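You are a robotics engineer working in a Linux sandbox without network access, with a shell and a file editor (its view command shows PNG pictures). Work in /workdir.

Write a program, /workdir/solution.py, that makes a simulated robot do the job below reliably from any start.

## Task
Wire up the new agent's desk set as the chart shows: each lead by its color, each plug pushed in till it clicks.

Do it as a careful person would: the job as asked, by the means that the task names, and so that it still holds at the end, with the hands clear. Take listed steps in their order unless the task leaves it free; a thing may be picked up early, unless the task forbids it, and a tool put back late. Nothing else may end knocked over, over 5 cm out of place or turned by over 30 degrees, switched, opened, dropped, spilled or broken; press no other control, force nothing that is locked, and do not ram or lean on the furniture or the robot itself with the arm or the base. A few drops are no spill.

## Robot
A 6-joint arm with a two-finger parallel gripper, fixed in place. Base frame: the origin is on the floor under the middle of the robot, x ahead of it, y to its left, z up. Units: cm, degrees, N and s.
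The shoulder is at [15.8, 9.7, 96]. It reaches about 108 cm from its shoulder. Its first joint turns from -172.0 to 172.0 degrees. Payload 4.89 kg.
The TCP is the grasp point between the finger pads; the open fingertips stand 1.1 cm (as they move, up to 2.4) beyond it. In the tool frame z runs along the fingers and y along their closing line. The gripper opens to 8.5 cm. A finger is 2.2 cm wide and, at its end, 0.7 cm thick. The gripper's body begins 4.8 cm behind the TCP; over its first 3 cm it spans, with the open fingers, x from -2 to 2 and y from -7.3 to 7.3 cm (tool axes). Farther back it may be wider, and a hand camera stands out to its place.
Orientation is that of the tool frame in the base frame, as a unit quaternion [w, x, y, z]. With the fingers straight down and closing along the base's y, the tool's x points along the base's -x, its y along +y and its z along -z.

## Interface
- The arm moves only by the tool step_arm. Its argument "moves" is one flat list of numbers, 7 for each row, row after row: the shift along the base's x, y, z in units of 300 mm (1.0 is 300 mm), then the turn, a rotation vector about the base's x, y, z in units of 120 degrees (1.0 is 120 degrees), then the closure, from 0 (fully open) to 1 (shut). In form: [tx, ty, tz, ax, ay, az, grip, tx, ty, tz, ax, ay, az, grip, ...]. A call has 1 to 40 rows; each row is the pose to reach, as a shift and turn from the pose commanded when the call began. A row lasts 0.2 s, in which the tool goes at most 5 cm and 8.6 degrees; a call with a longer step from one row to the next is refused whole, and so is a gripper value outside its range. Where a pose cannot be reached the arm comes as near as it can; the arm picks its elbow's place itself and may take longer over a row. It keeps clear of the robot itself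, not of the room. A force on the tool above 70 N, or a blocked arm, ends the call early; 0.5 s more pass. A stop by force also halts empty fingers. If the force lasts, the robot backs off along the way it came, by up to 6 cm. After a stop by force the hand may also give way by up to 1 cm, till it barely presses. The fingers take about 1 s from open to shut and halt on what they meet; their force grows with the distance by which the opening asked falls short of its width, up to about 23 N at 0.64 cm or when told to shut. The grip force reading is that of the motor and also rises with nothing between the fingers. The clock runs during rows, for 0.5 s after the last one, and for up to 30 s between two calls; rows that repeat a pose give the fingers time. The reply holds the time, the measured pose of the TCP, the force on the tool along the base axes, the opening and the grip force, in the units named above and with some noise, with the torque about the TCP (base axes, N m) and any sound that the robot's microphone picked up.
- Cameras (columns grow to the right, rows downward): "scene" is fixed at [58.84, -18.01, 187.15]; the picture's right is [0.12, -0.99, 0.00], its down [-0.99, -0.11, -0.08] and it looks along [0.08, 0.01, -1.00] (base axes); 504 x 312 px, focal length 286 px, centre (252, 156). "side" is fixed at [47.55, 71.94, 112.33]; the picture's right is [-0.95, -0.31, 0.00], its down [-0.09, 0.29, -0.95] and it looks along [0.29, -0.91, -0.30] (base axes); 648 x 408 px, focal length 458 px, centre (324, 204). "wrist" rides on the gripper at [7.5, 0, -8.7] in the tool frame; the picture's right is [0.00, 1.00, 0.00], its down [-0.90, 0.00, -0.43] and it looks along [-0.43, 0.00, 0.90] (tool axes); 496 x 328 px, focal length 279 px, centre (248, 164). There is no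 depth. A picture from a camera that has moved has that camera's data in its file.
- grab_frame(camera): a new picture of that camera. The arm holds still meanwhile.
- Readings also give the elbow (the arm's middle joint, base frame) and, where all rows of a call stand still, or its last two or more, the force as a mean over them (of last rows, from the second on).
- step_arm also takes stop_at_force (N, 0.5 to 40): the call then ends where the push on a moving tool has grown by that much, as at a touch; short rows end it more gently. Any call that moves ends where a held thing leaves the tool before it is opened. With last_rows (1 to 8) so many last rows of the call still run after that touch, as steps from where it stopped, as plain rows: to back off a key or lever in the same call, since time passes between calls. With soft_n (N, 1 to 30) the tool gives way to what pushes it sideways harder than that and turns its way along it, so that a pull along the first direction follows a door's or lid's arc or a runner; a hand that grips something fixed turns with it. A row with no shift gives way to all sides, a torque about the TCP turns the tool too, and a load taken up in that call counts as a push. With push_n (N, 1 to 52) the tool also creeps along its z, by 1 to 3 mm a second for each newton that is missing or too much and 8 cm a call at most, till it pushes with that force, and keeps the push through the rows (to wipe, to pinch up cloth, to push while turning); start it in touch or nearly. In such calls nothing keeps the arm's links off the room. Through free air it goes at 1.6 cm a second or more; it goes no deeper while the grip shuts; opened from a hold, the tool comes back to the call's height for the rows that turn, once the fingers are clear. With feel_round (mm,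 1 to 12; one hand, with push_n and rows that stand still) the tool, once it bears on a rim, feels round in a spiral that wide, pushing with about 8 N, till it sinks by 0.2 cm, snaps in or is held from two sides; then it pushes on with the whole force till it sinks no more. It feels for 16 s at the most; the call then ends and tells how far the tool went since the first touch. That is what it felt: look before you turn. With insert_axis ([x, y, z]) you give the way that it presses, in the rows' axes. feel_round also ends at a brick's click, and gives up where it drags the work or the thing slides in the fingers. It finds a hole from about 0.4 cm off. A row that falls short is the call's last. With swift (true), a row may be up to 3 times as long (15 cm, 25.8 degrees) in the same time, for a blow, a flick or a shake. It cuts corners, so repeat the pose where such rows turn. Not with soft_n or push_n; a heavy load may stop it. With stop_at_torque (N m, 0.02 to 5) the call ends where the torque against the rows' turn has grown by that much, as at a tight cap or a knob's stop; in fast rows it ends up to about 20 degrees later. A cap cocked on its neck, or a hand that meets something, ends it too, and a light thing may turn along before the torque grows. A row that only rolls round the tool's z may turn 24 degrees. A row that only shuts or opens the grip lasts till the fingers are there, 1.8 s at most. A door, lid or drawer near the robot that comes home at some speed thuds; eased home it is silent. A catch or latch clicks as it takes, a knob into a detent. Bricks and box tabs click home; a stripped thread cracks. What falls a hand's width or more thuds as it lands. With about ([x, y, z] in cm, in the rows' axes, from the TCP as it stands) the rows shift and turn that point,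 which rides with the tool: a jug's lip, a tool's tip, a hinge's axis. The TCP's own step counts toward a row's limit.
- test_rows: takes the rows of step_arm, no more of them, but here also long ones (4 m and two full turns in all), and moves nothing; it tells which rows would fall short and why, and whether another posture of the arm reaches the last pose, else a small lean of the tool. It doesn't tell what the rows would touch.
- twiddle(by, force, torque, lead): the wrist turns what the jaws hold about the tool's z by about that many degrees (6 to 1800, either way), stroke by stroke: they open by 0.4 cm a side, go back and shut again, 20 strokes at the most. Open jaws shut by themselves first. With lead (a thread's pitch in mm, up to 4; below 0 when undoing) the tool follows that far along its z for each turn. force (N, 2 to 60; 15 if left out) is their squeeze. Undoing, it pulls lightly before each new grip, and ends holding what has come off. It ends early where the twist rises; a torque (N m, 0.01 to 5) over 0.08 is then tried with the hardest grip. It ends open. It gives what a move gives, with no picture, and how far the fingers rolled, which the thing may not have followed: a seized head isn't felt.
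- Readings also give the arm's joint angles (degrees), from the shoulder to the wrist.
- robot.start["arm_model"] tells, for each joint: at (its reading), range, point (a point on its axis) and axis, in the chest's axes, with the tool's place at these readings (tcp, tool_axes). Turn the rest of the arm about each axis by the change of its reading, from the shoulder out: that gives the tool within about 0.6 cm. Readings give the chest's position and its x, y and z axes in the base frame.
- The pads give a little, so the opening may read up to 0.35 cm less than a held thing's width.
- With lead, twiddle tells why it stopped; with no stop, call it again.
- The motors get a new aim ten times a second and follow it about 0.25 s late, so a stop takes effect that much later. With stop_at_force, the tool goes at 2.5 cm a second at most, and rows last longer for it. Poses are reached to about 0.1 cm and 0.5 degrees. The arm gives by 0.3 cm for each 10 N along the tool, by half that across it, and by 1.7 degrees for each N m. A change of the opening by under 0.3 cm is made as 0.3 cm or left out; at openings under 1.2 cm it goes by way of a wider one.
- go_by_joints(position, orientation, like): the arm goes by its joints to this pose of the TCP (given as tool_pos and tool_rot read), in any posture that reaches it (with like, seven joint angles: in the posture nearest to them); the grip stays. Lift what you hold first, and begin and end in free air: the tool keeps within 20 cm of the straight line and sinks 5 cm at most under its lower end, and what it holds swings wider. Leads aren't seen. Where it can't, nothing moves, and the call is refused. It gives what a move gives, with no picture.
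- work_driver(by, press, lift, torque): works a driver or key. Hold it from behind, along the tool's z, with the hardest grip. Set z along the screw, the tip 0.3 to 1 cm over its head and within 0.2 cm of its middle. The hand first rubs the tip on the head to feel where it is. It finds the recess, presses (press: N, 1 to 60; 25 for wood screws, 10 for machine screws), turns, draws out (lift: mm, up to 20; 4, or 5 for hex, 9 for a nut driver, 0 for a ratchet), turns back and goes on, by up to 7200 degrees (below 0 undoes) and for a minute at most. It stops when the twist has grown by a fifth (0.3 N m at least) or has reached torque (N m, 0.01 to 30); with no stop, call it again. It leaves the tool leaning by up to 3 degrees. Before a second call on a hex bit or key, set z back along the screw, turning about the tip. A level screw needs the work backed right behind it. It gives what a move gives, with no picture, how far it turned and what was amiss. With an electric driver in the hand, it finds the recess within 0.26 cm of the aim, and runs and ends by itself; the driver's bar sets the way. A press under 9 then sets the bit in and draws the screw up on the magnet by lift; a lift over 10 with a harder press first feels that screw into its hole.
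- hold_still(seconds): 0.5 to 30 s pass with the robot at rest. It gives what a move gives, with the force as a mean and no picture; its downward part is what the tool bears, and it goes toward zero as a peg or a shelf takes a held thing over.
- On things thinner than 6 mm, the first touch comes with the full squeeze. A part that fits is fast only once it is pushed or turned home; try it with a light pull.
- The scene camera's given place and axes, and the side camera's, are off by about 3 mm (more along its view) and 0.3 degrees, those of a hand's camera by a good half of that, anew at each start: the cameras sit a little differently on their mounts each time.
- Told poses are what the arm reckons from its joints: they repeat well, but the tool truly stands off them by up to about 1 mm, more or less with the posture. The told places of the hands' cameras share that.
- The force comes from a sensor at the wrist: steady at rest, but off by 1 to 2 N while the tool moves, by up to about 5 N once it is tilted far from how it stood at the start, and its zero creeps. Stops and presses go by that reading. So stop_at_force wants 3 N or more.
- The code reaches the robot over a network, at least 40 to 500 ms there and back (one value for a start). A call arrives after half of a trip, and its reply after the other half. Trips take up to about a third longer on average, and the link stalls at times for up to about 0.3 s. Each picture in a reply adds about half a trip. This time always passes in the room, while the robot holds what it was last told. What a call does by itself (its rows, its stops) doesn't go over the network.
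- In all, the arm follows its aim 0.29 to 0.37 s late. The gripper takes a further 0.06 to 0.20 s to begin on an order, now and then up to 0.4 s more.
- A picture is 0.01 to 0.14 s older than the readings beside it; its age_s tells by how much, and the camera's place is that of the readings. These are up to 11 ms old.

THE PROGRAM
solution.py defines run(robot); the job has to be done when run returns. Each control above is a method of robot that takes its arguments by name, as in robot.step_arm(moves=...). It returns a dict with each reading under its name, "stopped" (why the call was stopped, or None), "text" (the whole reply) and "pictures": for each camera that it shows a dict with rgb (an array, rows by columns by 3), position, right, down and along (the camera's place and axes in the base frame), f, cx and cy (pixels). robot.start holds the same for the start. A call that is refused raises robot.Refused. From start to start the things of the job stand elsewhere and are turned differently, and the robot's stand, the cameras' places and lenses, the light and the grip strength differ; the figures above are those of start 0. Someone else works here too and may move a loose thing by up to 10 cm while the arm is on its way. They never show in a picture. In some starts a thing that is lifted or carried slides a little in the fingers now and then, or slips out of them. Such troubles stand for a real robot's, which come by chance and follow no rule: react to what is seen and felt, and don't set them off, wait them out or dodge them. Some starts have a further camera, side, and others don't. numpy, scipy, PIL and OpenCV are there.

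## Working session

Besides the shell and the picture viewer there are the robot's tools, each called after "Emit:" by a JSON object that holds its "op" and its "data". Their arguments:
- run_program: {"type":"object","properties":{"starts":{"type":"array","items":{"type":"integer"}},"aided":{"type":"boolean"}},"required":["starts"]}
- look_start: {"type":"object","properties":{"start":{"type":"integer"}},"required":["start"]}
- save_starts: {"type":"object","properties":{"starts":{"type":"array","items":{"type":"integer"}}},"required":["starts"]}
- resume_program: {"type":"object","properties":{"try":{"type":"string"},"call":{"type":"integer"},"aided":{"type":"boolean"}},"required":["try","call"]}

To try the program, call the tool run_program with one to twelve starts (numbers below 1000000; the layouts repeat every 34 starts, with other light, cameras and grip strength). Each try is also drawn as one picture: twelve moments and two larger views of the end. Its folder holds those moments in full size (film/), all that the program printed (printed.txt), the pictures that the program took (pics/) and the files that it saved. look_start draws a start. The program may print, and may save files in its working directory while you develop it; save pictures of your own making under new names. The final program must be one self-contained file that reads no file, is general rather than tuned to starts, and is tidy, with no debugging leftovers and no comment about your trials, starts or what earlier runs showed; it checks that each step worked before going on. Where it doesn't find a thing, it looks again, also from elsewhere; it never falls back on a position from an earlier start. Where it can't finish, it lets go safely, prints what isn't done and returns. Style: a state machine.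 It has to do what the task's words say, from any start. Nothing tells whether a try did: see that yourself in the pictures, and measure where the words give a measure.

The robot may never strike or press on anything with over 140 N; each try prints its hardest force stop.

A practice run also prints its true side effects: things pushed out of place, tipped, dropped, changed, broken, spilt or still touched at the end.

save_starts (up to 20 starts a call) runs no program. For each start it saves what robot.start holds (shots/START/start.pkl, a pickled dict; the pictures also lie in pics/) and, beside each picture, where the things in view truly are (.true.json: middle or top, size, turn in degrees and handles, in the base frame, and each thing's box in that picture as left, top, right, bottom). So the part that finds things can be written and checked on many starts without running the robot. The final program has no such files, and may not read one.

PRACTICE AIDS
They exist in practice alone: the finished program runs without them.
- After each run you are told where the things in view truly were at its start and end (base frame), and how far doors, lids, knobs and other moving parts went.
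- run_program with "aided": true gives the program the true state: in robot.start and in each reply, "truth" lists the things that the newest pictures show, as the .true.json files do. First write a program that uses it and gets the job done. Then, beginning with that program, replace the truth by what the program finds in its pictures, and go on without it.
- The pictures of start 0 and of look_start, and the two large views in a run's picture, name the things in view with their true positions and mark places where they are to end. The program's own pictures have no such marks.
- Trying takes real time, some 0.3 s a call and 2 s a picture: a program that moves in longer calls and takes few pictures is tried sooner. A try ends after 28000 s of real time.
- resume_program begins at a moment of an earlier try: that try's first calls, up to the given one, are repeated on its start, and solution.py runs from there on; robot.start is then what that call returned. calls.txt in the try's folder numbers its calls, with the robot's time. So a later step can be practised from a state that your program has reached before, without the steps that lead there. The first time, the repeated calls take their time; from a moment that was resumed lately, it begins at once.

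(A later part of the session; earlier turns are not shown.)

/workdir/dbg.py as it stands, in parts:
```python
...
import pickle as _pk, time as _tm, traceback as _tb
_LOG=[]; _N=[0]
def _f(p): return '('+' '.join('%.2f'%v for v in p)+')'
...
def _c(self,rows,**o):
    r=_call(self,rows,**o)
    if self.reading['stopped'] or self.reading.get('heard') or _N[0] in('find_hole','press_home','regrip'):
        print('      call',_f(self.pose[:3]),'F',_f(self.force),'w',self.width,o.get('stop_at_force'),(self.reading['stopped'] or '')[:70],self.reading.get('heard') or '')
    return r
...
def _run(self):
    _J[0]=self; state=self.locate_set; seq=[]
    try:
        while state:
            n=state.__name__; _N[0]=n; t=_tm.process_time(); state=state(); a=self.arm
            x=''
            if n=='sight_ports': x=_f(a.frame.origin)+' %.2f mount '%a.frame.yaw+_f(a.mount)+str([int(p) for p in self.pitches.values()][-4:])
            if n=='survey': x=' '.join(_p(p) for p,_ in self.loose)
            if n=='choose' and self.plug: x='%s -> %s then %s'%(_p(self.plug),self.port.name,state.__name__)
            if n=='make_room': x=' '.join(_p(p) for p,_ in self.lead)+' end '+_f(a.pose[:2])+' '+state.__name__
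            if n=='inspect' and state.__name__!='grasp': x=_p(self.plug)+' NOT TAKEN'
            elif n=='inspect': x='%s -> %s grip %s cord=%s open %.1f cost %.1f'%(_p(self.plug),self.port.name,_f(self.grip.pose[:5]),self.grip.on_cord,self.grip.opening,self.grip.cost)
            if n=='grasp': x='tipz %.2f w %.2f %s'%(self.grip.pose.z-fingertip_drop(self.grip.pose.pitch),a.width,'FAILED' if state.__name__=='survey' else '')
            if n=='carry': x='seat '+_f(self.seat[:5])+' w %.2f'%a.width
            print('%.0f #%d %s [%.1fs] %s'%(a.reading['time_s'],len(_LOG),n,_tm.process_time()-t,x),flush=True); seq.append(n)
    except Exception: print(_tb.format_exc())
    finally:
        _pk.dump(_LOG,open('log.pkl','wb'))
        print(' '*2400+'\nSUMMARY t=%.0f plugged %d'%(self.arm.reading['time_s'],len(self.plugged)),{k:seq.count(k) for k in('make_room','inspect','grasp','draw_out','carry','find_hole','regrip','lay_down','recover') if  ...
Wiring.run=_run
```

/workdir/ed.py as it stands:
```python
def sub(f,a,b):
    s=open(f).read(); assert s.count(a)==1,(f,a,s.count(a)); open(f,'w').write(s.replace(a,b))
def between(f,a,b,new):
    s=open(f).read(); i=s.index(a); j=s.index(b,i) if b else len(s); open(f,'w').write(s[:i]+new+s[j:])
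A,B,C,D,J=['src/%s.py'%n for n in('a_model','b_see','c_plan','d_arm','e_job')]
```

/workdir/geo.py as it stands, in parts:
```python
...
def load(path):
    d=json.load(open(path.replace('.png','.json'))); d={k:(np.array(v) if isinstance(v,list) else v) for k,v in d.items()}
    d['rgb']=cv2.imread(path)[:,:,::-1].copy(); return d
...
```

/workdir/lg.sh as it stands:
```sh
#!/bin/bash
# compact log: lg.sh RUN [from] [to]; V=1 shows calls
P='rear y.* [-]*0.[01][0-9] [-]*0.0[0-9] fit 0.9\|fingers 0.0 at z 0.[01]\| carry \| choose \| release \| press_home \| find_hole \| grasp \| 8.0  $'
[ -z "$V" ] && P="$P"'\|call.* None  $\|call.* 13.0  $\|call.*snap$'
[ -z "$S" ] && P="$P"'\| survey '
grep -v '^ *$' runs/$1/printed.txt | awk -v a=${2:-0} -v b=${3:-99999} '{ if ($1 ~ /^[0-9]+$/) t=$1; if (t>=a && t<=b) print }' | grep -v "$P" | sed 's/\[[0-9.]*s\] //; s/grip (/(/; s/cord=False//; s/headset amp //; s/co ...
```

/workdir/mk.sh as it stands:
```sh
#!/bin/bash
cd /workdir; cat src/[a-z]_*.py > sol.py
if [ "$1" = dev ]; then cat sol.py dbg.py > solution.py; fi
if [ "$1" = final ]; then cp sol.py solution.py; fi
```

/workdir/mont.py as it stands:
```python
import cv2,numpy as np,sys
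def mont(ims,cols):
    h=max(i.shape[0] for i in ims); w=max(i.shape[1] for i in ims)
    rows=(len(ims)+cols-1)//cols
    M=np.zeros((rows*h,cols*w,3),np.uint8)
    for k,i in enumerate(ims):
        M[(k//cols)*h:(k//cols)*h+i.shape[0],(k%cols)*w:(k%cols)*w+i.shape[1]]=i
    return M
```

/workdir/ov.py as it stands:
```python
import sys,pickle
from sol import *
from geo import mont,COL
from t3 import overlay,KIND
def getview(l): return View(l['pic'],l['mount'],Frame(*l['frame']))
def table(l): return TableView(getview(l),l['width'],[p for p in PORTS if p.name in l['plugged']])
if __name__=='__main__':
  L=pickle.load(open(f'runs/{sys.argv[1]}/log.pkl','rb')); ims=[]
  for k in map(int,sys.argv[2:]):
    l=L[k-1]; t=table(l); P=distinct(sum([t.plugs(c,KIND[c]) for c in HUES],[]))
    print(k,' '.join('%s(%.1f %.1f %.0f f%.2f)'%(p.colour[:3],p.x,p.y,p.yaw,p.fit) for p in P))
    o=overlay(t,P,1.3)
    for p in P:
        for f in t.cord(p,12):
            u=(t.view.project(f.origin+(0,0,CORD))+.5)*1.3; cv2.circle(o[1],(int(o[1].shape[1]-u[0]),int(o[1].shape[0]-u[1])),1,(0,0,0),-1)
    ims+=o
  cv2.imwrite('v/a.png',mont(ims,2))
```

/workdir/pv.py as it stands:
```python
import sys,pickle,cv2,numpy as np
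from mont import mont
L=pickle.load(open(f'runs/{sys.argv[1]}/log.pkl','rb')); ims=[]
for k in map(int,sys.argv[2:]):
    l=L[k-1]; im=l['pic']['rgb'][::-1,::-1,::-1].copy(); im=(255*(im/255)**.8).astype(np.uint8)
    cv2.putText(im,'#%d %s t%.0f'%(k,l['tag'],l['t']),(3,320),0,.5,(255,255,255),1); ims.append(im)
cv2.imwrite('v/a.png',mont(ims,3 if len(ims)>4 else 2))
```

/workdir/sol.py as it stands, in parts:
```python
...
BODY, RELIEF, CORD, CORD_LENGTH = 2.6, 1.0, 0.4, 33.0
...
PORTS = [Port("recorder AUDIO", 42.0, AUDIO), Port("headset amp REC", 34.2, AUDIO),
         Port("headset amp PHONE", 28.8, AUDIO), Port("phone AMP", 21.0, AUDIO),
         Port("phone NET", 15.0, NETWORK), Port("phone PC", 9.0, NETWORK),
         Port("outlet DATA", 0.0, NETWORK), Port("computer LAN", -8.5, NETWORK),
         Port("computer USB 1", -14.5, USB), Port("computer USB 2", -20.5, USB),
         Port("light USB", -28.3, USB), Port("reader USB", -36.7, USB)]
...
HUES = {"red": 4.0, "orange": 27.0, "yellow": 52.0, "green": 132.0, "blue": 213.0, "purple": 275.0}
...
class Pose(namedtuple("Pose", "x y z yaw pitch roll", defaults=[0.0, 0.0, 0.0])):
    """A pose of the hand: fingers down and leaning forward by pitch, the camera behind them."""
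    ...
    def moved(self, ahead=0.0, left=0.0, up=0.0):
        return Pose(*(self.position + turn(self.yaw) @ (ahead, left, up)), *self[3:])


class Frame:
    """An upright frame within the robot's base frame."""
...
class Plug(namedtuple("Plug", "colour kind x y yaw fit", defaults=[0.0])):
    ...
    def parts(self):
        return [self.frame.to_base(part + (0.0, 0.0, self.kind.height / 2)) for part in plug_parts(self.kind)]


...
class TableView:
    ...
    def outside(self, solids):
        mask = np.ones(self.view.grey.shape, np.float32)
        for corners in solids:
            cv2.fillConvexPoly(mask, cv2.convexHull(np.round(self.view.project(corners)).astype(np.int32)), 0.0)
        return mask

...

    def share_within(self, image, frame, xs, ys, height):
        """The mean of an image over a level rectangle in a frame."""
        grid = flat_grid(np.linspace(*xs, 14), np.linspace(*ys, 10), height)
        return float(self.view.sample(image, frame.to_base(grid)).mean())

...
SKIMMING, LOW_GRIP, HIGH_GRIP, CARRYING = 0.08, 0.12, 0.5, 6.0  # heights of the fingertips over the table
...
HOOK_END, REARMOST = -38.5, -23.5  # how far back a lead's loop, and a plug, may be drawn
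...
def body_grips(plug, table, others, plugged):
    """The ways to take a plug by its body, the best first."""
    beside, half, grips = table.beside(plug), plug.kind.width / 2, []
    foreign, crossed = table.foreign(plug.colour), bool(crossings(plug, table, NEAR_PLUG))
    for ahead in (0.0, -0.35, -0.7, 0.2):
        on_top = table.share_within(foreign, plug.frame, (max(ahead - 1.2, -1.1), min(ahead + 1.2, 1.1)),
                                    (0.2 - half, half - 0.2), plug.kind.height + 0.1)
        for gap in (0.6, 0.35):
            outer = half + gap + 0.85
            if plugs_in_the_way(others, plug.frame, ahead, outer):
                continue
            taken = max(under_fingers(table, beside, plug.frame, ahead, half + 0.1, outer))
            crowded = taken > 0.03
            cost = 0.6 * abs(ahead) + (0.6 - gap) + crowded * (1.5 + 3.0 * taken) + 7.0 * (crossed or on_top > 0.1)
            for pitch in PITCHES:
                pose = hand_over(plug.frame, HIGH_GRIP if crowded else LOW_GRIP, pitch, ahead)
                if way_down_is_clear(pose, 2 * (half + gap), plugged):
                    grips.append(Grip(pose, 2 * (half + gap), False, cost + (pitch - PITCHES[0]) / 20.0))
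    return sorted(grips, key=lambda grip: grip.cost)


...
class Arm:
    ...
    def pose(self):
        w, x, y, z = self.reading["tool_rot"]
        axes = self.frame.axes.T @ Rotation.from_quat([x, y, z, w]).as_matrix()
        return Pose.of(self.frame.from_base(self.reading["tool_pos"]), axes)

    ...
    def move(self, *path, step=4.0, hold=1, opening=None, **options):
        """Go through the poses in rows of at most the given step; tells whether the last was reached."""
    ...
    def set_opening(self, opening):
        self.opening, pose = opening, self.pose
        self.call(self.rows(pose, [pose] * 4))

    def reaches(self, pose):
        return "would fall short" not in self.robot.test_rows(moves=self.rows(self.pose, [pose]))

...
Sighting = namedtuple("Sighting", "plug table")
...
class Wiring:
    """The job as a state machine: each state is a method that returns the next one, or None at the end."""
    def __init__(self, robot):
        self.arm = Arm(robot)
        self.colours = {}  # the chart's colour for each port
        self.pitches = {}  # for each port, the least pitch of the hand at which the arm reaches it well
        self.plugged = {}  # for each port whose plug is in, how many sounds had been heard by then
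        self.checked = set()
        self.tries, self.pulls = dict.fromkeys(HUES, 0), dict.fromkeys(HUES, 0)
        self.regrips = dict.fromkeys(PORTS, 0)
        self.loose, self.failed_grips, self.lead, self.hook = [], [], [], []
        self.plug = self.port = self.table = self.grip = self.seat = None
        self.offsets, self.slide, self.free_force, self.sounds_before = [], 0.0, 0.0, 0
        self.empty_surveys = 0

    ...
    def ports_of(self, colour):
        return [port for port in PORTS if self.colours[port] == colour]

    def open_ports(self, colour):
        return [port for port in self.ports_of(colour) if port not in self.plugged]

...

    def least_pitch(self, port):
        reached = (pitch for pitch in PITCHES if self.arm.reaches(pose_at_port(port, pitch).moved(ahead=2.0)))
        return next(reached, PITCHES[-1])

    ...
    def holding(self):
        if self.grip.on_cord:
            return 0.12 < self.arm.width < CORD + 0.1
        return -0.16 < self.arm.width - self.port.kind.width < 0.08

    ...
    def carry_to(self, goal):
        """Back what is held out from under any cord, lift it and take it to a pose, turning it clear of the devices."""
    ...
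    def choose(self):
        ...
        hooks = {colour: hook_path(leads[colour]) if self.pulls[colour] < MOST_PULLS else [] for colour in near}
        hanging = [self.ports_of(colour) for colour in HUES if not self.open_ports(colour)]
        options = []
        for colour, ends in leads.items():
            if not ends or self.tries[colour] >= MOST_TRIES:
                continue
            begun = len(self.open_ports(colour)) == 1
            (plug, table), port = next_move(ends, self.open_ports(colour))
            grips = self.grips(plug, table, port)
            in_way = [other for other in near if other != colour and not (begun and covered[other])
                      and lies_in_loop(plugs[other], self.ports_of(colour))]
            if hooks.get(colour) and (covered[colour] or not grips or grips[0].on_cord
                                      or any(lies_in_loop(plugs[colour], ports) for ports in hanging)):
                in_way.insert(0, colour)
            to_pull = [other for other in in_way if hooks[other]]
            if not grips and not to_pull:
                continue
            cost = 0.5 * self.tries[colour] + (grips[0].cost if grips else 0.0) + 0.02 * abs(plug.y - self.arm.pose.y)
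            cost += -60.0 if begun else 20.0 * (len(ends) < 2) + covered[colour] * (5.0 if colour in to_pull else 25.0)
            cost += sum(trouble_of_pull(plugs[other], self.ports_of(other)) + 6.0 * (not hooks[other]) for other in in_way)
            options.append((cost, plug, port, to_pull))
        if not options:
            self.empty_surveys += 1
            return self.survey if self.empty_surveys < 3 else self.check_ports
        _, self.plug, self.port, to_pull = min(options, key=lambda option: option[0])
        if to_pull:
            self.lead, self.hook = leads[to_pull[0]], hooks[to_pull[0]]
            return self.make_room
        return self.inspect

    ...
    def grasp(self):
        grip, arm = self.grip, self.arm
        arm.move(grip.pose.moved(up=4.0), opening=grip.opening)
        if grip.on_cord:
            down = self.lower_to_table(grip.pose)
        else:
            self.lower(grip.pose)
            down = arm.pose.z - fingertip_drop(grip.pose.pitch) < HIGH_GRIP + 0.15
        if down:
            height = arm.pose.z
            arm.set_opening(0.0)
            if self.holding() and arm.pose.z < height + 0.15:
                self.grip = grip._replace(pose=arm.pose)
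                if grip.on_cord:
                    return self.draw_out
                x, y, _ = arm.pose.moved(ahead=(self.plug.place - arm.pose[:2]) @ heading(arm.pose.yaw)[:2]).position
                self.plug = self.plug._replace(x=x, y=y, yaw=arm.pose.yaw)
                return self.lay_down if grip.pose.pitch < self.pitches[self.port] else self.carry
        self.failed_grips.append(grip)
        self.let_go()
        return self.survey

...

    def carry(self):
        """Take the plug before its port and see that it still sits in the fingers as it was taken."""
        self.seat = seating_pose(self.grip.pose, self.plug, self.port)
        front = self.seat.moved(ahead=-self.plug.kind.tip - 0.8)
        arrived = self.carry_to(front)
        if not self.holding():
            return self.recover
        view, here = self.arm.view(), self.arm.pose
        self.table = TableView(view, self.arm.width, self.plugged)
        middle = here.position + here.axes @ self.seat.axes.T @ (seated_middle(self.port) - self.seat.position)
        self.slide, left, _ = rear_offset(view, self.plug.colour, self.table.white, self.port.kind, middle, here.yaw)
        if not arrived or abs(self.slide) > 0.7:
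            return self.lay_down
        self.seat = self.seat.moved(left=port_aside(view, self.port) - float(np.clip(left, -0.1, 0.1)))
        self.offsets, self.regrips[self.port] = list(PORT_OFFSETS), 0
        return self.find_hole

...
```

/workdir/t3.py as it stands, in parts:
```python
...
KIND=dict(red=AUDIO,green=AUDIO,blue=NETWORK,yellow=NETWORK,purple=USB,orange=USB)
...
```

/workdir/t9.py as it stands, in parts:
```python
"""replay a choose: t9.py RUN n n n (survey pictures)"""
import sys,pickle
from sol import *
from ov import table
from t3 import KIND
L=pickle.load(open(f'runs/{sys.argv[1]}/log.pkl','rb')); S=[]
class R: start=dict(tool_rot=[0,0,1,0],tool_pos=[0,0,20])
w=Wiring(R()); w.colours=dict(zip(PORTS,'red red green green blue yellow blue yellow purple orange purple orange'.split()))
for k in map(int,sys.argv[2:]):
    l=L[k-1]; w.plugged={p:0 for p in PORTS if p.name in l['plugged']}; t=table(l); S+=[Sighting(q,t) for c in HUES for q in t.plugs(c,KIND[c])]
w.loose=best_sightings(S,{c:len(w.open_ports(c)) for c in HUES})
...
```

```bash
cd /workdir && python ir.py 012; S=1 W=170 ./lg.sh 012_start55 | grep -v "ora(.* ->\|pur(.* ->" | sed 's/ora([^)]*)//g; s/pur([^)]*)//g' | head -70
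```

```text
47 t=726 plugged 12  long surveys 0 | #18 rim x1 | #61 blu(-13.8 -5.0 67 f0.79) c2.3 | #64 blu(-12.1 -20.5 -89 f0.81) CORD | #64 blu(-12.1 -20.5 -89 f0.81) GRASPFAIL tipz 0.08 w 2.42  | #66 blu(-12.1 -20.7 -91 f0.90) CORD | #66 stop (-21.92 -10.03 8.69) F (1.30 2.70 0.70) w 0.28 7.0 the force on the tool ch | #77 t705 REGRIP after check_ports
49 t=643 plugged 12  long surveys 0 | #43 stop (-11.33 -33.21 8.86) F (-0.20 -0.30 -0.80) w 0.0 7.0 the held thing left th | #43 t367 RECOVER after carry | #46 ora(-11.5 -31.3 12 f0.92) c2.0 | #63 gre(-20.4 40.5 86 f0.93) c1.8
50 t=750 plugged 12  long surveys 0 | #24 gre(-19.6 34.0 23 f0.93) CORD | #63 pur(-2.6 -33.4 -4 f0.93) CORD
51 t=646 plugged 12  long surveys 2 | 
52 t=606 plugged 12  long surveys 0 | #30 gre(-21.4 39.6 89 f0.93) c2.0 | #41 t340 REGRIP after press_home | #54 pur(-19.5 -30.0 -29 f0.94) c2.5 | #54 stop (-20.43 -29.45 3.41) F (-1.68 0.97 4.71) w 0.0 None the force on the tool p | #54 pur(-19.5 -30.0 -29 f0.94) GRASPFAIL tipz 0.50 w 2.88 
55 t=819 plugged 11  long surveys 0 | #51 yel(-19.2 18.9 83 f0.89) CORD | #53 yel(-19.1 16.9 50 f0.90) c2.7 | #59 gre(-18.1 17.2 -55 f0.92) c2.3 | #59 rear y=21.0 0.36 0.04 fit 0.97 | #60 t611 REGRIP after press_home | #62 red(-20.6 22.9 100 f0.93) c2.2 | #70 t694 REGRIP after check_ports | #72 t716 REGRIP after check_ports | #75 t740 REGRIP after check_ports | #77 t762 REGRIP after check_ports | #81 t788 REGRIP after check_ports | Not done: the red lead is not in the headset amp REC port.
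56 t=933 plugged 12  long surveys 16 | #70 yel(-18.3 5.9 -2 f0.81) CORD | #81 yel(-20.6 11.3 91 f0.78) c1.7 | #81 rear y=9.0 0.28 0.00 fit 0.94 | #91 gre(-18.7 38.5 -5 f0.88) c2.8 | #91 gre(-18.7 38.5 -5 f0.88) GRASPFAIL tipz 0.50 w 3.08  | #96 gre(-18.7 38.7 -2 f0.88) CORD | #96 gre(-18.7 38.7 -2 f0.88) GRASPFAIL tipz 0.08 w 1.59  | #101 gre(-18.7 38.7 -3 f0.87) CORD | #106 gre(-20.1 40.2 80 f0.94) CORD
60 t=688 plugged 12  long surveys 0 | #29 gre(-20.2 40.9 87 f0.93) c2.5 | #29 rear y=28.8 0.28 0.00 fit 0.97 | #47 ora(-19.3 -17.6 84 f0.86) c1.9 | #60 rear y=9.0 1.12 0.00 fit 0.95 | #61 t626 LAY_DOWN after carry
61 t=858 plugged 12  long surveys 0 | #50 blu(-20.7 -1.4 -3 f0.90) c2.3 | #50 stop (-21.57 -1.41 3.42) F (-2.76 0.72 8.47) w 0.0 None the held thing left the  | #50 blu(-20.7 -1.4 -3 f0.90) GRASPFAIL tipz 0.50 w 2.66  | #67 yel(-18.9 15.6 91 f0.80) c1.8
62 t=605 plugged 12  long surveys 0 | #44 yel(-18.4 11.4 80 f0.87) c2.1
63 t=917 plugged 12  long surveys 5 | #63 rim x1 | #63 t614 REGRIP after press_home | #63 t633 REGRIP after press_home | #73 pur(-19.2 -26.4 -27 f0.91) CORD | #78 pur(-19.8 -29.1 -81 f0.92) c2.4
64 t=762 plugged 12  long surveys 0 | #38 pur(-19.4 -26.7 -23 f0.93) CORD | #47 pur(-20.5 -30.0 -84 f0.89) c1.9
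3 #1 locate_set 
9 #2 read_chart 
23 #7 sight_ports (76.60 -20.48 74.05) 0.01 mount (-0.13 0.12 -0.34)[18, 18, 18, 18]
36 #10 survey red(-3.2 24.3 -2 f0.85) red(-5.0 18.5 -2 f0.80)   yel(-9.5 8.9 -21 f0.85) yel(-8.9 14.8 -26 f0.81) gre(-14
call (-20.82 16.30 2.38) F (-0.00 -0.40 0.40) w 0.0 4.0 stop row 7 
56 #10 make_room yel(-9.5 8.9 -21 f0.85) yel(-8.9 14.8 -26 f0.81) end (-38.10 17.04) survey
66 #13 survey red(-5.3 24.0 2 f0.85) red(-13.4 17.5 1 f0.80)   yel(-22.5 11.7 -7 f0.82) yel(-21.3 16.1 -31 f0.80) gre(-1
71 #14 inspect blu(-3.4 -2.0 -28 f0.93) -> phone NET (-4.12 -1.57 2.76 -28.18 18.00)  open 2.7 cost 0.0
119 #18 survey red(-5.3 23.9 2 f0.84) red(-13.4 17.5 1 f0.80)   yel(-22.5 11.7 -7 f0.82) yel(-21.3 16.0 -32 f0.81) gre(-
123 #19 inspect blu(-6.3 -6.8 -45 f0.93) -> outlet DATA (-6.91 -6.22 2.76 -44.76 18.00)  open 2.7 cost 0.0
163 #23 survey red(-5.3 24.0 2 f0.85) red(-13.4 17.5 1 f0.81)   yel(-22.5 11.7 -7 f0.82) yel(-21.3 16.1 -31 f0.79) gre(-
call (-23.18 -22.68 2.38) F (-0.20 -0.60 0.90) w 0.0 4.0 stop row 8 
184 #23 make_room   end (-38.09 -24.38) survey
194 #26 survey red(-5.3 24.0 2 f0.86) red(-13.4 17.5 1 f0.81)   yel(-21.3 16.1 -31 f0.81) yel(-22.6 11.7 -7 f0.81) gre(-
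243 #31 survey red(-5.4 23.9 2 f0.84) red(-13.4 17.5 1 f0.80)   yel(-22.6 11.8 -6 f0.81) yel(-21.3 16.1 -30 f0.81) gre(-
286 #36 survey red(-5.3 24.0 2 f0.84) red(-13.3 17.6 1 f0.82)   yel(-22.6 11.7 -7 f0.81) yel(-21.3 16.0 -31 f0.81) gre(-
337 #41 survey red(-5.4 23.9 2 f0.84) red(-13.4 17.5 -1 f0.80)  yel(-22.5 11.7 -8 f0.82) yel(-21.3 16.1 -32 f0.81) gre(-14.4 29.3 -15 f0.89) gre(
381 #45 survey red(-5.3 23.9 2 f0.84) red(-13.3 17.5 0 f0.81) yel(-22.6 11.7 -7 f0.81) yel(-21.4 16.1 -31 f0.80) gre(-14.4 29.3 -14 f0.89) gre(-17.2 23.3 -20 f0.85)
call (-21.71 21.20 2.38) F (-0.10 -0.10 0.80) w 0.0 4.0 stop row 7 
400 #45 make_room red(-5.3 23.9 2 f0.84) red(-13.3 17.5 0 f0.81) end (-38.11 23.44) survey
407 #47 survey red(-20.1 24.5 -5 f0.81) red(-23.7 19.7 1 f0.80) yel(-22.6 11.8 -10 f0.82) yel(-24.2 18.5 -13 f0.71) gre(-14.4 29.3 -15 f0.89) gre(-18.2 23.0 -13 f0.84)
411 #48 inspect yel(-22.5 11.8 -11 f0.90) -> LAN (-23.37 11.93 2.76 -10.92 18.00)  open 2.7 cost 0.0
452 #50 survey red(-21.0 25.6 64 f0.90) red(-20.6 19.6 100 f0.81) yel(-19.2 18.5 81 f0.76) gre(-14.4 29.3 -15 f0.88) gre(-17.7 22.0 -14 f0.87)
457 #51 inspect yel(-19.2 18.9 83 f0.89) -> phone PC (-19.75 13.82 2.60 83.43 6.00) cord=True open 1.6 cost 6.4
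call (-19.70 13.82 2.48) F (0.00 0.00 1.30) w 1.56 4.0 stop row 7 
470 #51 draw_out 
486 #51 lay_down 
489 #52 survey red(-21.7 23.7 76 f0.88) red(-14.6 17.3 25 f0.81) yel(-19.2 16.5 48 f0.80) gre(-14.4 29.3 -15 f0.88) gre(-17.8 20.0 -15 f0.85)
493 #53 inspect yel(-19.1 16.9 50 f0.90) -> phone PC (-19.90 15.94 3.14 50.03 18.00)  open 2.7 cost 2.7
fingers 0.0 at z 0.52 -> z 0.55 w 1.52
530 #55 survey red(-21.7 23.7 76 f0.88) red(-11.2 20.3 42 f0.87) gre(-14.4 29.3 -15 f0.89) gre(-17.8 20.0 -14 f0.83)
533 #56 inspect gre(-14.4 29.2 -15 f0.92) -> PHONE (-15.21 29.47 2.76 -15.28 18.00)  open 2.3 cost 0.0
569 #58 survey red(-20.5 23.0 101 f0.89) red(-11.2 20.2 46 f0.86) gre(-18.1 17.3 -54 f0.85)
573 #59 inspect gre(-18.1 17.2 -55 f0.92) -> phone AMP (-18.58 17.90 3.14 -54.77 18.00)  open 2.3 cost 2.3
fingers 0.0 at z 0.43 -> z 0.43 w 1.10
rear y=21.0 0.36 0.04 fit 0.97
call (-3.00 20.99 5.94) F (-2.20 0.00 2.50) w 1.06 14.92 stop row 6 
call (-2.99 20.99 5.94) F (-2.60 -0.30 2.10) w 1.06 21.83 stop row 7 
call (-3.14 20.92 5.01) F (-0.00 -0.30 0.00) w 3.08 5.0  
fingers 0.0 at z 2.37 -> z 2.38 w 1.10
611 #60 regrip 
call (-2.92 20.98 5.02) F (-1.40 0.60 -0.50) w 1.1 18.81 stop row 7 
call (-2.64 20.98 5.03) F (4.70 1.30 -0.30) w 1.1 23.78 stop row 8 
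628 #61 survey red(-20.6 22.9 100 f0.85) red(-11.4 20.0 46 f0.77)
633 #62 inspect red(-20.6 22.9 100 f0.93) -> recorder AUDIO (-20.47 22.07 3.14 100.21 18.00)  open 2.3 cost 2.2
fingers 0.0 at z 0.56 -> z 0.48 w 1.06
673 #64 survey red(-5.3 23.9 123 f0.68)
675 #65 survey red(-5.3 23.9 120 f0.68)
678 #66 survey red(-5.3 24.0 120 f0.72)
rear y=9.0 0.00 0.32 fit 0.91
686 #70 check_ports 
call (-2.51 9.04 4.92) F (0.20 -0.30 0.30) w 3.5 5.0  
fingers 0.0 at z 2.28 -> z 2.28 w 1.52
694 #70 regrip 
call (-2.46 9.04 4.95) F (-14.69 -0.02 2.44) w 1.52 18.22  
call (-2.44 9.04 4.96) F (-21.44 -0.11 3.46) w 1.52 9.11  
705 #71 survey red(-5.7 24.4 116 f0.64)
rear y=42.0 0.08 -0.16 fit 0.92
708 #72 check_ports 
call (-2.50 42.04 5.04) F (0.10 0.10 0.40) w 3.08 5.0  
fingers 0.0 at z 2.40 -> z 2.39 w 1.10
716 #72 regrip 
call (-2.47 42.00 5.06) F (-14.13 -2.15 2.59) w 1.1 18.45  
call (-2.46 42.00 5.07) F (-21.23 -2.75 3.74) w 1.06 9.76  
726 #73 survey red(-5.6 24.3 117 f0.64)
rear y=9.0 0.00 0.20 fit 0.91
733 #75 check_ports 
call (-2.49 9.06 4.96) F (0.20 0.20 0.70) w 3.53 5.0  
fingers 0.0 at z 2.32 -> z 2.33 w 1.52
740 #75 regrip 
```

```bash
cd /workdir && python pv.py 012_start55 47 49 52 55 61 64
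```

```text
(no output)
```

View /workdir/v/a.png

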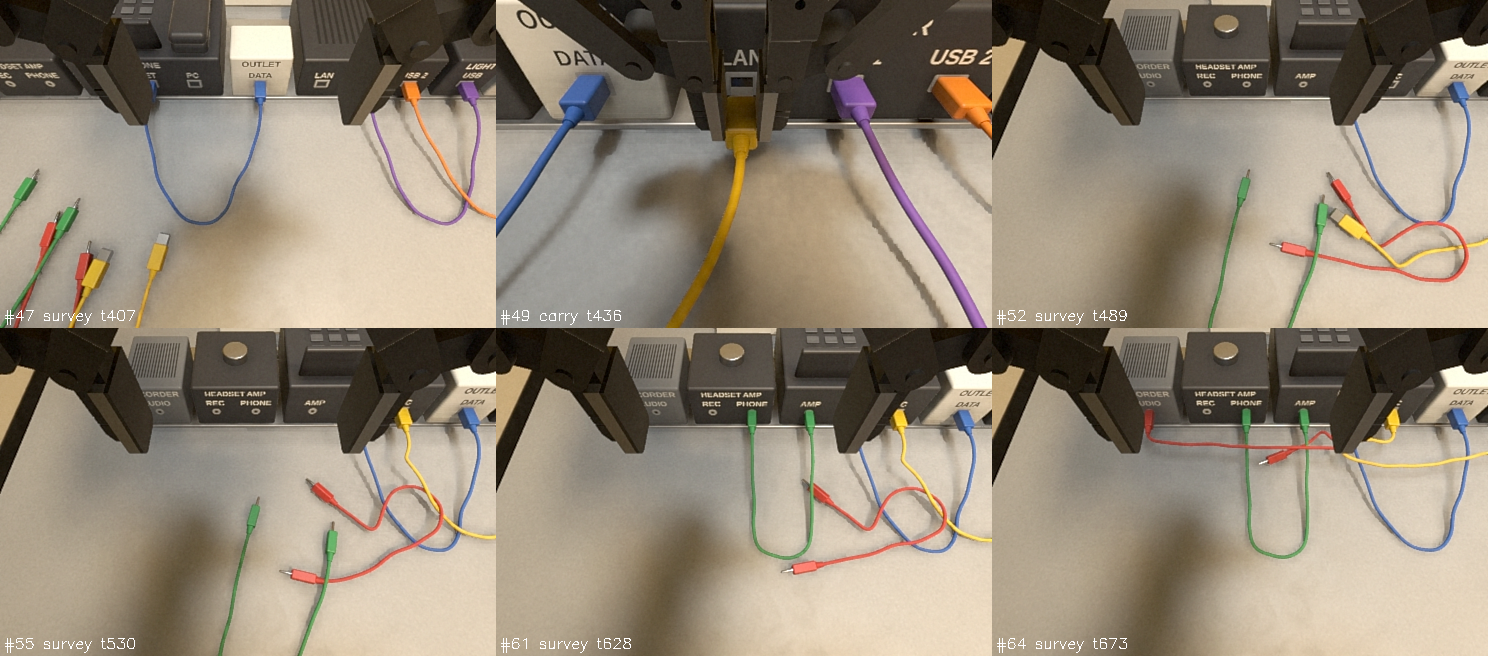

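```bash
cd /workdir && python pv.py 012_start55 10 11 45 46 48 50; python t9.py 012_start55 8 9 10; python t9.py 012_start55 43 44 45;  python t9.py 012_start55 46 47
```

```text
make_room blue phone NET yellow
   red [[-3, 24, -2], [-5, 19, -2]] [[-17.8, 21.8], [-38.5, 22.4]] cov [[17.3], [12.3, 12.8]]
   orange [[-11, -20, 25], [-13, -15, 25]] [[-23.0, -22.5], [-38.5, -24.3]] cov [[], []]
   yellow [[-9, 9, -21], [-9, 15, -26]] [[-20.6, 16.2], [-38.5, 17.0]] cov [[], [13.8, 14.3]]
   green [[-14, 29, -15], [-16, 24, -19]] [[-27.1, 29.7], [-38.5, 30.8]] cov [[], []]
   blue [[-3, -2, -28], [-6, -7, -29]] [[-15.6, 1.4], [-38.5, 3.0]] cov [[], []]
   purple [[-8, -28, 32], [-5, -33, 34]] [[-17.1, -37.0], [-38.5, -39.4]] cov [[], []]
make_room green phone AMP red
   red [[-5, 24, 2], [-13, 18, 0]] [[-21.5, 21.2], [-38.5, 23.4]] cov [[18.3], [10.3, 10.8, 11.3]]
   yellow [[-23, 12, -7], [-21, 16, -31]] [[-33.8, 16.8], [-36.7, 17.3]] cov [[], [5.8]]
   green [[-14, 29, -14], [-17, 23, -20]] [[-27.5, 30.0], [-38.5, 31.5]] cov [[], []]
inspect yellow computer LAN []
   red [[-20, 25, -5], [-24, 20, 1]] [[-34.1, 23.1], [-37.1, 23.3]] cov [[5.3, 5.8], []]
   yellow [[-23, 12, -10], [-24, 18, -13]] [[-35.4, 17.8], [-38.4, 18.4]] cov [[], []]
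   green [[-14, 29, -15], [-18, 23, -13]] [[-27.9, 30.0], [-38.5, 31.6]] cov [[], []]
```

View /workdir/v/a.png

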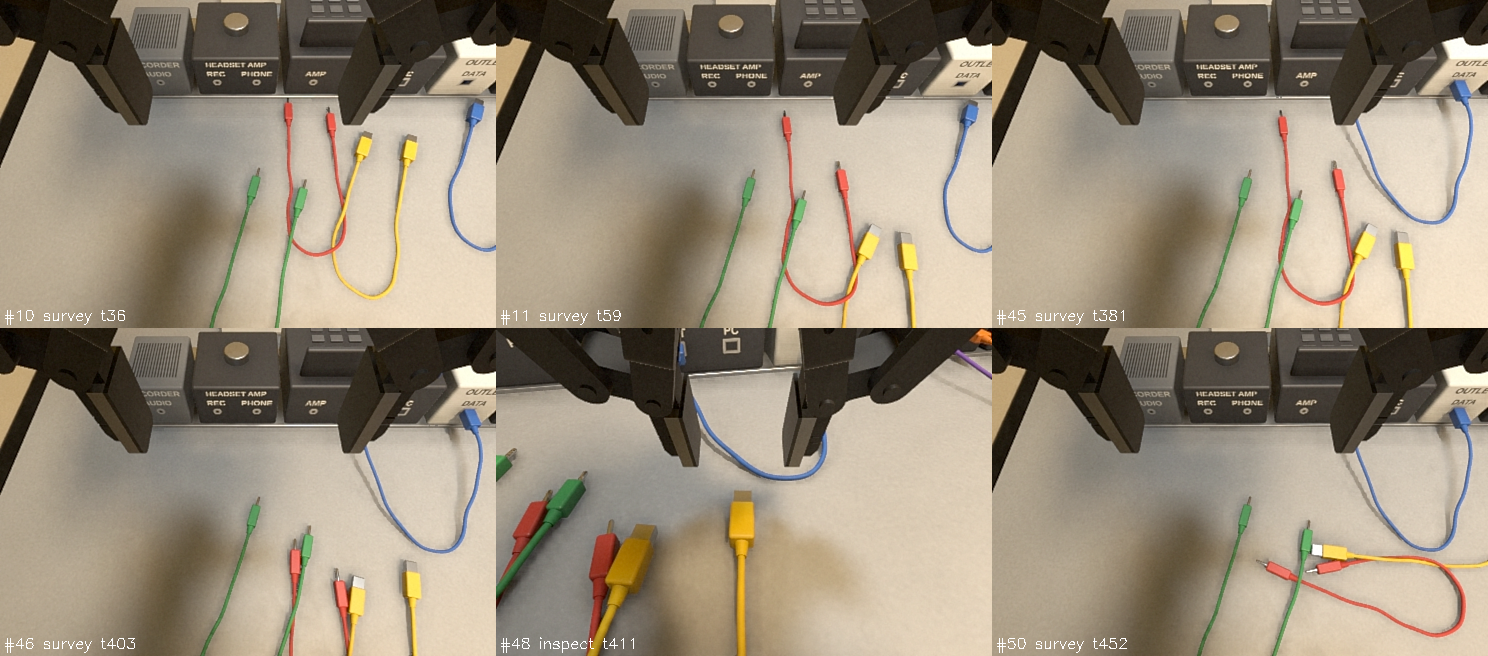

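```bash
cd /workdir && cat pm.py | head -20; python pm.py 012 52:54 61:50 56:91 56:96 56:106 47:61 47:64 47:66 63:62 64:38; grep -A6 "#54 inspect" runs/012_start52/printed.txt | cut -c1-170;  grep -A6 "#50 inspect" runs/012_start61/printed.txt | cut -c1-170; grep -A5 "#91 inspect" runs/012_start56/printed.txt | cut -c1-170;  grep -A5 "#96 inspect" runs/012_start56/printed.txt | cut -c1-170
```

```text
"""pm.py RUN start:n start:n ... central crops of wrist pictures"""
import sys,pickle,cv2,numpy as np,functools
from mont import mont
load=functools.cache(lambda s:pickle.load(open(f'runs/{sys.argv[1]}_start{s}/log.pkl','rb'))); ims=[]
for a in sys.argv[2:]:
    s,k=a.split(':'); l=load(s)[int(k)-1]; im=l['pic']['rgb'][::-1,::-1,::-1]; im=(255*(im/255)**.8).astype(np.uint8)
    if l['tag'] in('carry','check_ports'): im=cv2.resize(im[50:215,166:330],(280,280),interpolation=cv2.INTER_CUBIC)
    elif l['tag']=='inspect': im=im[48:,108:388].copy()
    else: im=np.vstack([cv2.resize(im,(280,185),interpolation=cv2.INTER_AREA),np.zeros((95,280,3),np.uint8)])
    cv2.putText(im,'%s#%s %s'%(s,k,l['tag'][:5]),(3,274),0,.5,(255,255,255),1); ims.append(im)
cv2.imwrite('v/a.png',mont(ims,min(5,len(ims))))
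467 #54 inspect [0.5s] pur(-19.5 -30.0 -29 f0.94) -> light USB grip (-20.27 -29.56 3.14 -29.19 18.00) cord=False open 2.9 cost 2.5
      call (-20.43 -29.45 3.41) F (-1.68 0.97 4.71) w 0.0 None stopped in row 3: the force on the tool passed its limit at 77 N (the  
      fingers 0.0 at z 0.47 -> z 0.77 w 0.00 F (-1.68 0.97 4.71)
      fingers 2.9 at z 0.77 -> z 0.72 w 2.88 F (-0.06 0.02 -0.23)
477 #54 grasp [0.0s] tipz 0.50 w 2.88 FAILED
479 #55 survey [0.4s] ora(-4.8 -18.0 40 f0.84) ora(-8.7 -13.5 38 f0.69) pur(-19.6 -32.0 -83 f0.86)
479 #55 choose [0.2s] pur(-19.6 -32.0 -83 f0.86) -> light USB then inspect
508 #50 inspect [0.5s] blu(-20.7 -1.4 -3 f0.90) -> outlet DATA grip (-21.54 -1.31 3.14 -2.91 18.00) cord=False open 2.7 cost 2.3
      call (-21.57 -1.41 3.42) F (-2.76 0.72 8.47) w 0.0 None stopped in row 3: the held thing left the tool; the commanded pose is  
      fingers 0.0 at z 0.59 -> z 0.78 w 0.00 F (-2.76 0.72 8.47)
      fingers 2.7 at z 0.78 -> z 0.79 w 2.66 F (-0.07 0.41 0.35)
522 #50 grasp [0.0s] tipz 0.50 w 2.66 FAILED
534 #53 survey [1.5s] ora(-4.6 -10.2 -17 f0.82) ora(-7.8 -15.0 -24 f0.79) yel(-20.8 17.2 -14 f0.70) yel(-21.5 11.7 -12 f0.65) blu(-18.9 -2.4 -55 f0.88)
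534 #53 choose [0.3s] blu(-18.9 -2.4 -55 f0.88) -> outlet DATA then inspect
714 #91 inspect [0.4s] gre(-18.7 38.5 -5 f0.88) -> phone AMP grip (-19.31 38.55 3.14 -4.85 18.00) cord=False open 2.3 cost 2.8
      call (-19.31 38.53 3.89) F (-0.00 0.60 2.60) w 2.28 4.0 stopped in row 7: the force on the tool changed by as much as was aske 
      fingers 3.1 at z 1.25 -> z 1.18 w 3.08 F (-0.23 0.64 2.42)
722 #91 grasp [0.0s] tipz 0.50 w 3.08 FAILED
735 #95 survey [1.0s] gre(-19.1 39.1 1 f0.78) gre(-19.2 38.3 -1 f0.65)
735 #95 choose [0.1s] gre(-19.2 38.3 -1 f0.65) -> phone AMP then inspect
738 #96 inspect [0.5s] gre(-18.7 38.7 -2 f0.88) -> phone AMP grip (-22.81 38.70 2.60 3.44 6.00) cord=True open 1.6 cost 4.4
      call (-22.74 38.73 2.38) F (-0.10 0.50 0.90) w 1.56 4.0 stopped in row 7: the force on the tool changed by as much as was aske 
      fingers 0.0 at z -0.01 -> z -0.01 w 0.60 F (-0.10 0.25 0.44)
      fingers 1.6 at z -0.01 -> z -0.01 w 1.59 F (-0.07 0.23 0.45)
750 #96 grasp [0.0s] tipz 0.08 w 1.59 FAILED
764 #100 survey [0.9s] gre(-19.1 39.2 3 f0.77) gre(-19.2 38.3 -1 f0.63)
```

View /workdir/v/a.png

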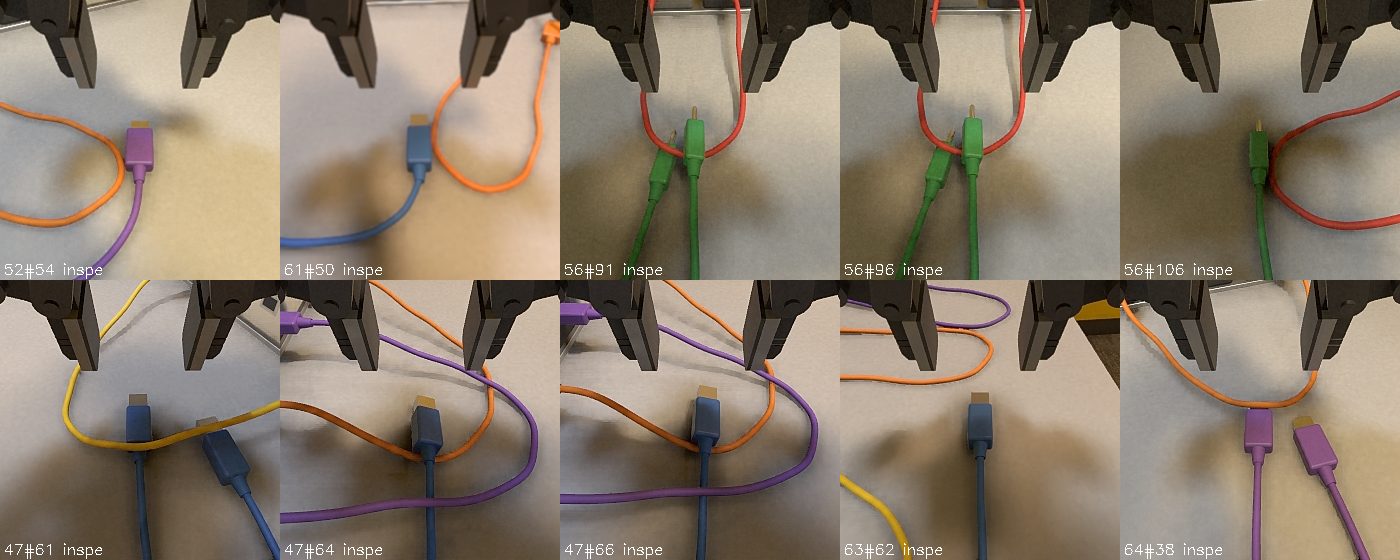

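```bash
cd /workdir && python - <<'E'
from ed import *
sub(C,'crowded * (1.5 + 3.0 * taken)','crowded * (4.6 + 3.0 * taken)')
sub(B,'''    def share_within(self''','''    def cords_meet(self, plugs, other):
        """Whether the cord between two plugs lies across a cord of another colour."""
        own = (self.shares[plugs[0].colour] * self.outside(plug.parts()[0] for plug in plugs)) > 0.6
        masks = [cv2.morphologyEx(mask.astype(np.uint8), cv2.MORPH_OPEN, np.ones((2, 2)))
                 for mask in (own, self.shares[other] > 0.6)]
        return np.count_nonzero(cv2.dilate(masks[0], np.ones((7, 7))) & masks[1]) > 8

    def share_within(self''')
sub(J,'''    def least_pitch(self''','''    def is_caught(self, ends):
        """Whether a loose lead meets a plugged-in cord that is too far from its own ports to stay hooked on."""
        plugs = [plug for plug, _ in ends]
        middle = {colour: np.mean([port.y for port in self.ports_of(colour)]) for colour in HUES}
        far = [other for other in HUES if not self.open_ports(other) and abs(middle[other] - middle[plugs[0].colour]) > 23.0]
        return any(table.cords_meet(plugs, other) for _, table in ends for other in far)

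    def least_pitch(self''')
sub(J,'''            grips = self.grips(plug, table, port)
''','''            caught = not begun and self.is_caught(ends)
            if caught:
                port = max(self.ports_of(colour), key=lambda port: abs(port.y - plug.y))
            grips = self.grips(plug, table, port)
''')
sub(J,'options.append((cost, plug, port, to_pull))','options.append((cost, plug, port, caught, to_pull))')
sub(J,'_, self.plug, self.port, to_pull = min','_, self.plug, self.port, self.caught, to_pull = min')
sub(J,'self.empty_surveys = 0','self.caught, self.empty_surveys = False, 0')
sub(J,'''            height = arm.pose.z
            arm.set_opening(0.0)
''','''            height = arm.pose.z
            if not grip.on_cord:
                arm.set_opening(self.plug.kind.width - 0.2)  # lightly at first: the fingers ride up on a tilted plug
            if grip.on_cord or arm.width < self.plug.kind.width + 0.2:
                arm.set_opening(0.0)
''')
sub(J,'''                return self.lay_down if grip.pose.pitch < self.pitches[self.port] else self.carry''',
'''                if grip.pose.pitch < self.pitches[self.port]:
                    return self.lay_down
                return self.unthread if self.caught else self.carry''')
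sub(J,'''    def carry(self):''','''    def unthread(self):
        """Lift the lead till it hangs free of the other cords, and lay it out straight on the way to its port."""
        arm, side = self.arm, np.sign(self.port.y - self.plug.y)
        end = Pose(REARMOST - 1.0, self.port.y, self.grip.pose.z + CARRYING, 90.0 * side, self.grip.pose.pitch)
        tops = [end.moved(ahead=-CORD_LENGTH - 4.0, up=up) for up in (46.0, 42.0, 38.0, 34.0)]
        top = next((pose for pose in tops if arm.reaches(pose)), tops[-1])
        self.carry_to(arm.pose._replace(x=min(arm.pose.x, -12.0), z=end.z + 4.0))
        if self.holding() and arm.move(top, stop_at_force=5.0):
            arm.move(tops[-1], end, stop_at_force=5.0)
        return self.carry if self.holding() else self.recover

    def carry(self):''')
sub('dbg.py',"_J[0]=self; state=self.locate_set; seq=[]","""_J[0]=self; state=self.locate_set; seq=[]
    if _RESUME:
        self.arm.frame=Frame(*_RESUME['frame']); self.arm.mount=np.array(_RESUME['mount']); self.plugged={p:0 for p in PORTS if p.name in _RESUME['plugged']}
        self.colours=dict(zip(PORTS,'red red green green blue yellow blue yellow purple orange purple orange'.split())); self.pitches={p:self.least_pitch(p) for p in PORTS}; state=self.survey""")
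sub('dbg.py',"'draw_out','carry'","'draw_out','unthread','carry'")
sub('dbg.py',"_LOG=[]; _N=[0]","_LOG=[]; _N=[0]; _RESUME=None")
sub('dbg.py',"if self.reading['stopped'] or self.reading.get('heard') or _N[0] in('find_hole',","if _N[0]=='unthread': self.robot.grab_frame(camera='side' if 'side' in self.robot.start['pictures'] else 'scene')\n    if self.reading['stopped'] or self.reading.get('heard') or _N[0] in('unthread','find_hole',")
E
cat > rs.py <<'E'
"""rs.py RUN pic#: dev build that resumes at that picture; prints the call number"""
import sys,pickle,os,re
l=pickle.load(open(f'runs/{sys.argv[1]}/log.pkl','rb'))[int(sys.argv[2])-1]
os.system('./mk.sh dev'); s=open('solution.py').read()
open('solution.py','w').write(s.replace('_RESUME=None','_RESUME='+repr(dict(frame=(l['frame'][0].tolist(),float(l['frame'][1])),mount=l['mount'].tolist(),plugged=l['plugged']))))
print(l['t']); os.system(f"grep grab_frame runs/{sys.argv[1]}/calls.txt | sed -n {sys.argv[2]}p | cut -c1-100")
E
./mk.sh dev; cat > t10.py <<'E'
"""is_caught over all the chooses of runs"""
import sys,pickle,glob,re
from sol import *
from ov import table
from t3 import KIND
from multiprocessing import Pool
class R: start=dict(tool_rot=[0,0,1,0],tool_pos=[0,0,20])
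def go(r):
    L=pickle.load(open(r+'/log.pkl','rb')); out=[]
    w=Wiring(R()); w.colours=dict(zip(PORTS,'red red green green blue yellow blue yellow purple orange purple orange'.split()))
    for k,l in enumerate(L,1):
        if l['tag']!='survey': continue
        w.plugged={p:0 for p in PORTS if p.name in l['plugged']}
        if len(w.plugged)%2 or not w.plugged: continue
        t=table(l)
        for c in HUES:
            if len(w.open_ports(c))==2:
                e=[Sighting(q,t) for q in t.plugs(c,KIND[c])[:2]]
                if e and w.is_caught(e): out.append('%d:%s'%(k,c))
    return r.split('start')[1]+' '+' '.join(out)
print(' | '.join(Pool(8).map(go,sum([sorted(glob.glob('runs/'+a+'*')) for a in sys.argv[1:]],[]))))
E
python t10.py 012 011 010_start7; python rs.py 012_start55 61; nproc
```

```text
47 24:blue 25:blue 35:blue 36:blue 44:blue 45:blue 52:blue 53:blue 60:blue | 49  | 50 46:orange 46:purple 59:purple | 51  | 52 58:orange | 55 44:red 44:yellow 45:red 45:yellow 47:red 47:yellow 55:red 61:red | 56  | 60 34:orange 42:orange | 61 39:blue 42:blue 44:blue | 62  | 63  | 64 52:red | 37 23:orange 44:red 47:red | 41 29:red 29:yellow 36:red 36:yellow 37:red 43:red 49:red | 57  | 59 35:blue 52:yellow | 7 26:yellow 36:yellow
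352 628.0 s grab_frame
627.8
2
```

```bash
cd /workdir && python - <<'E'
from ed import *
between(B,'    def cords_meet(self','    def share_within(self','''    def cords_meet(self, plugs, other):
        """Whether the cord between two plugs lies across a cord of another colour."""
        def stretches(share):
            _, parts, sizes, _ = cv2.connectedComponentsWithStats((share > 0.6).astype(np.uint8))
            return ((sizes[:, cv2.CC_STAT_AREA] > 100)[parts] & (parts > 0)).astype(np.uint8)

        own = self.shares[plugs[0].colour] * self.outside(part for plug in plugs for part in plug.parts())
        return np.count_nonzero(cv2.dilate(stretches(own), np.ones((9, 9))) & stretches(self.shares[other])) > 8

''')
E
./mk.sh dev; python t10.py 012 011 010_start7; python rs.py 012_start55 61; python pm.py 012 47:24 47:60 50:46 50:59 52:58 60:34 61:39 64:52
```

```text
47 24:blue 25:blue 35:blue 36:blue 44:blue 45:blue 52:blue 53:blue 60:blue | 49  | 50  | 51  | 52  | 55 55:red 61:red | 56  | 60  | 61  | 62  | 63  | 64  | 37  | 41  | 57  | 59  | 7 26:yellow 36:yellow
352 628.0 s grab_frame
627.8
```

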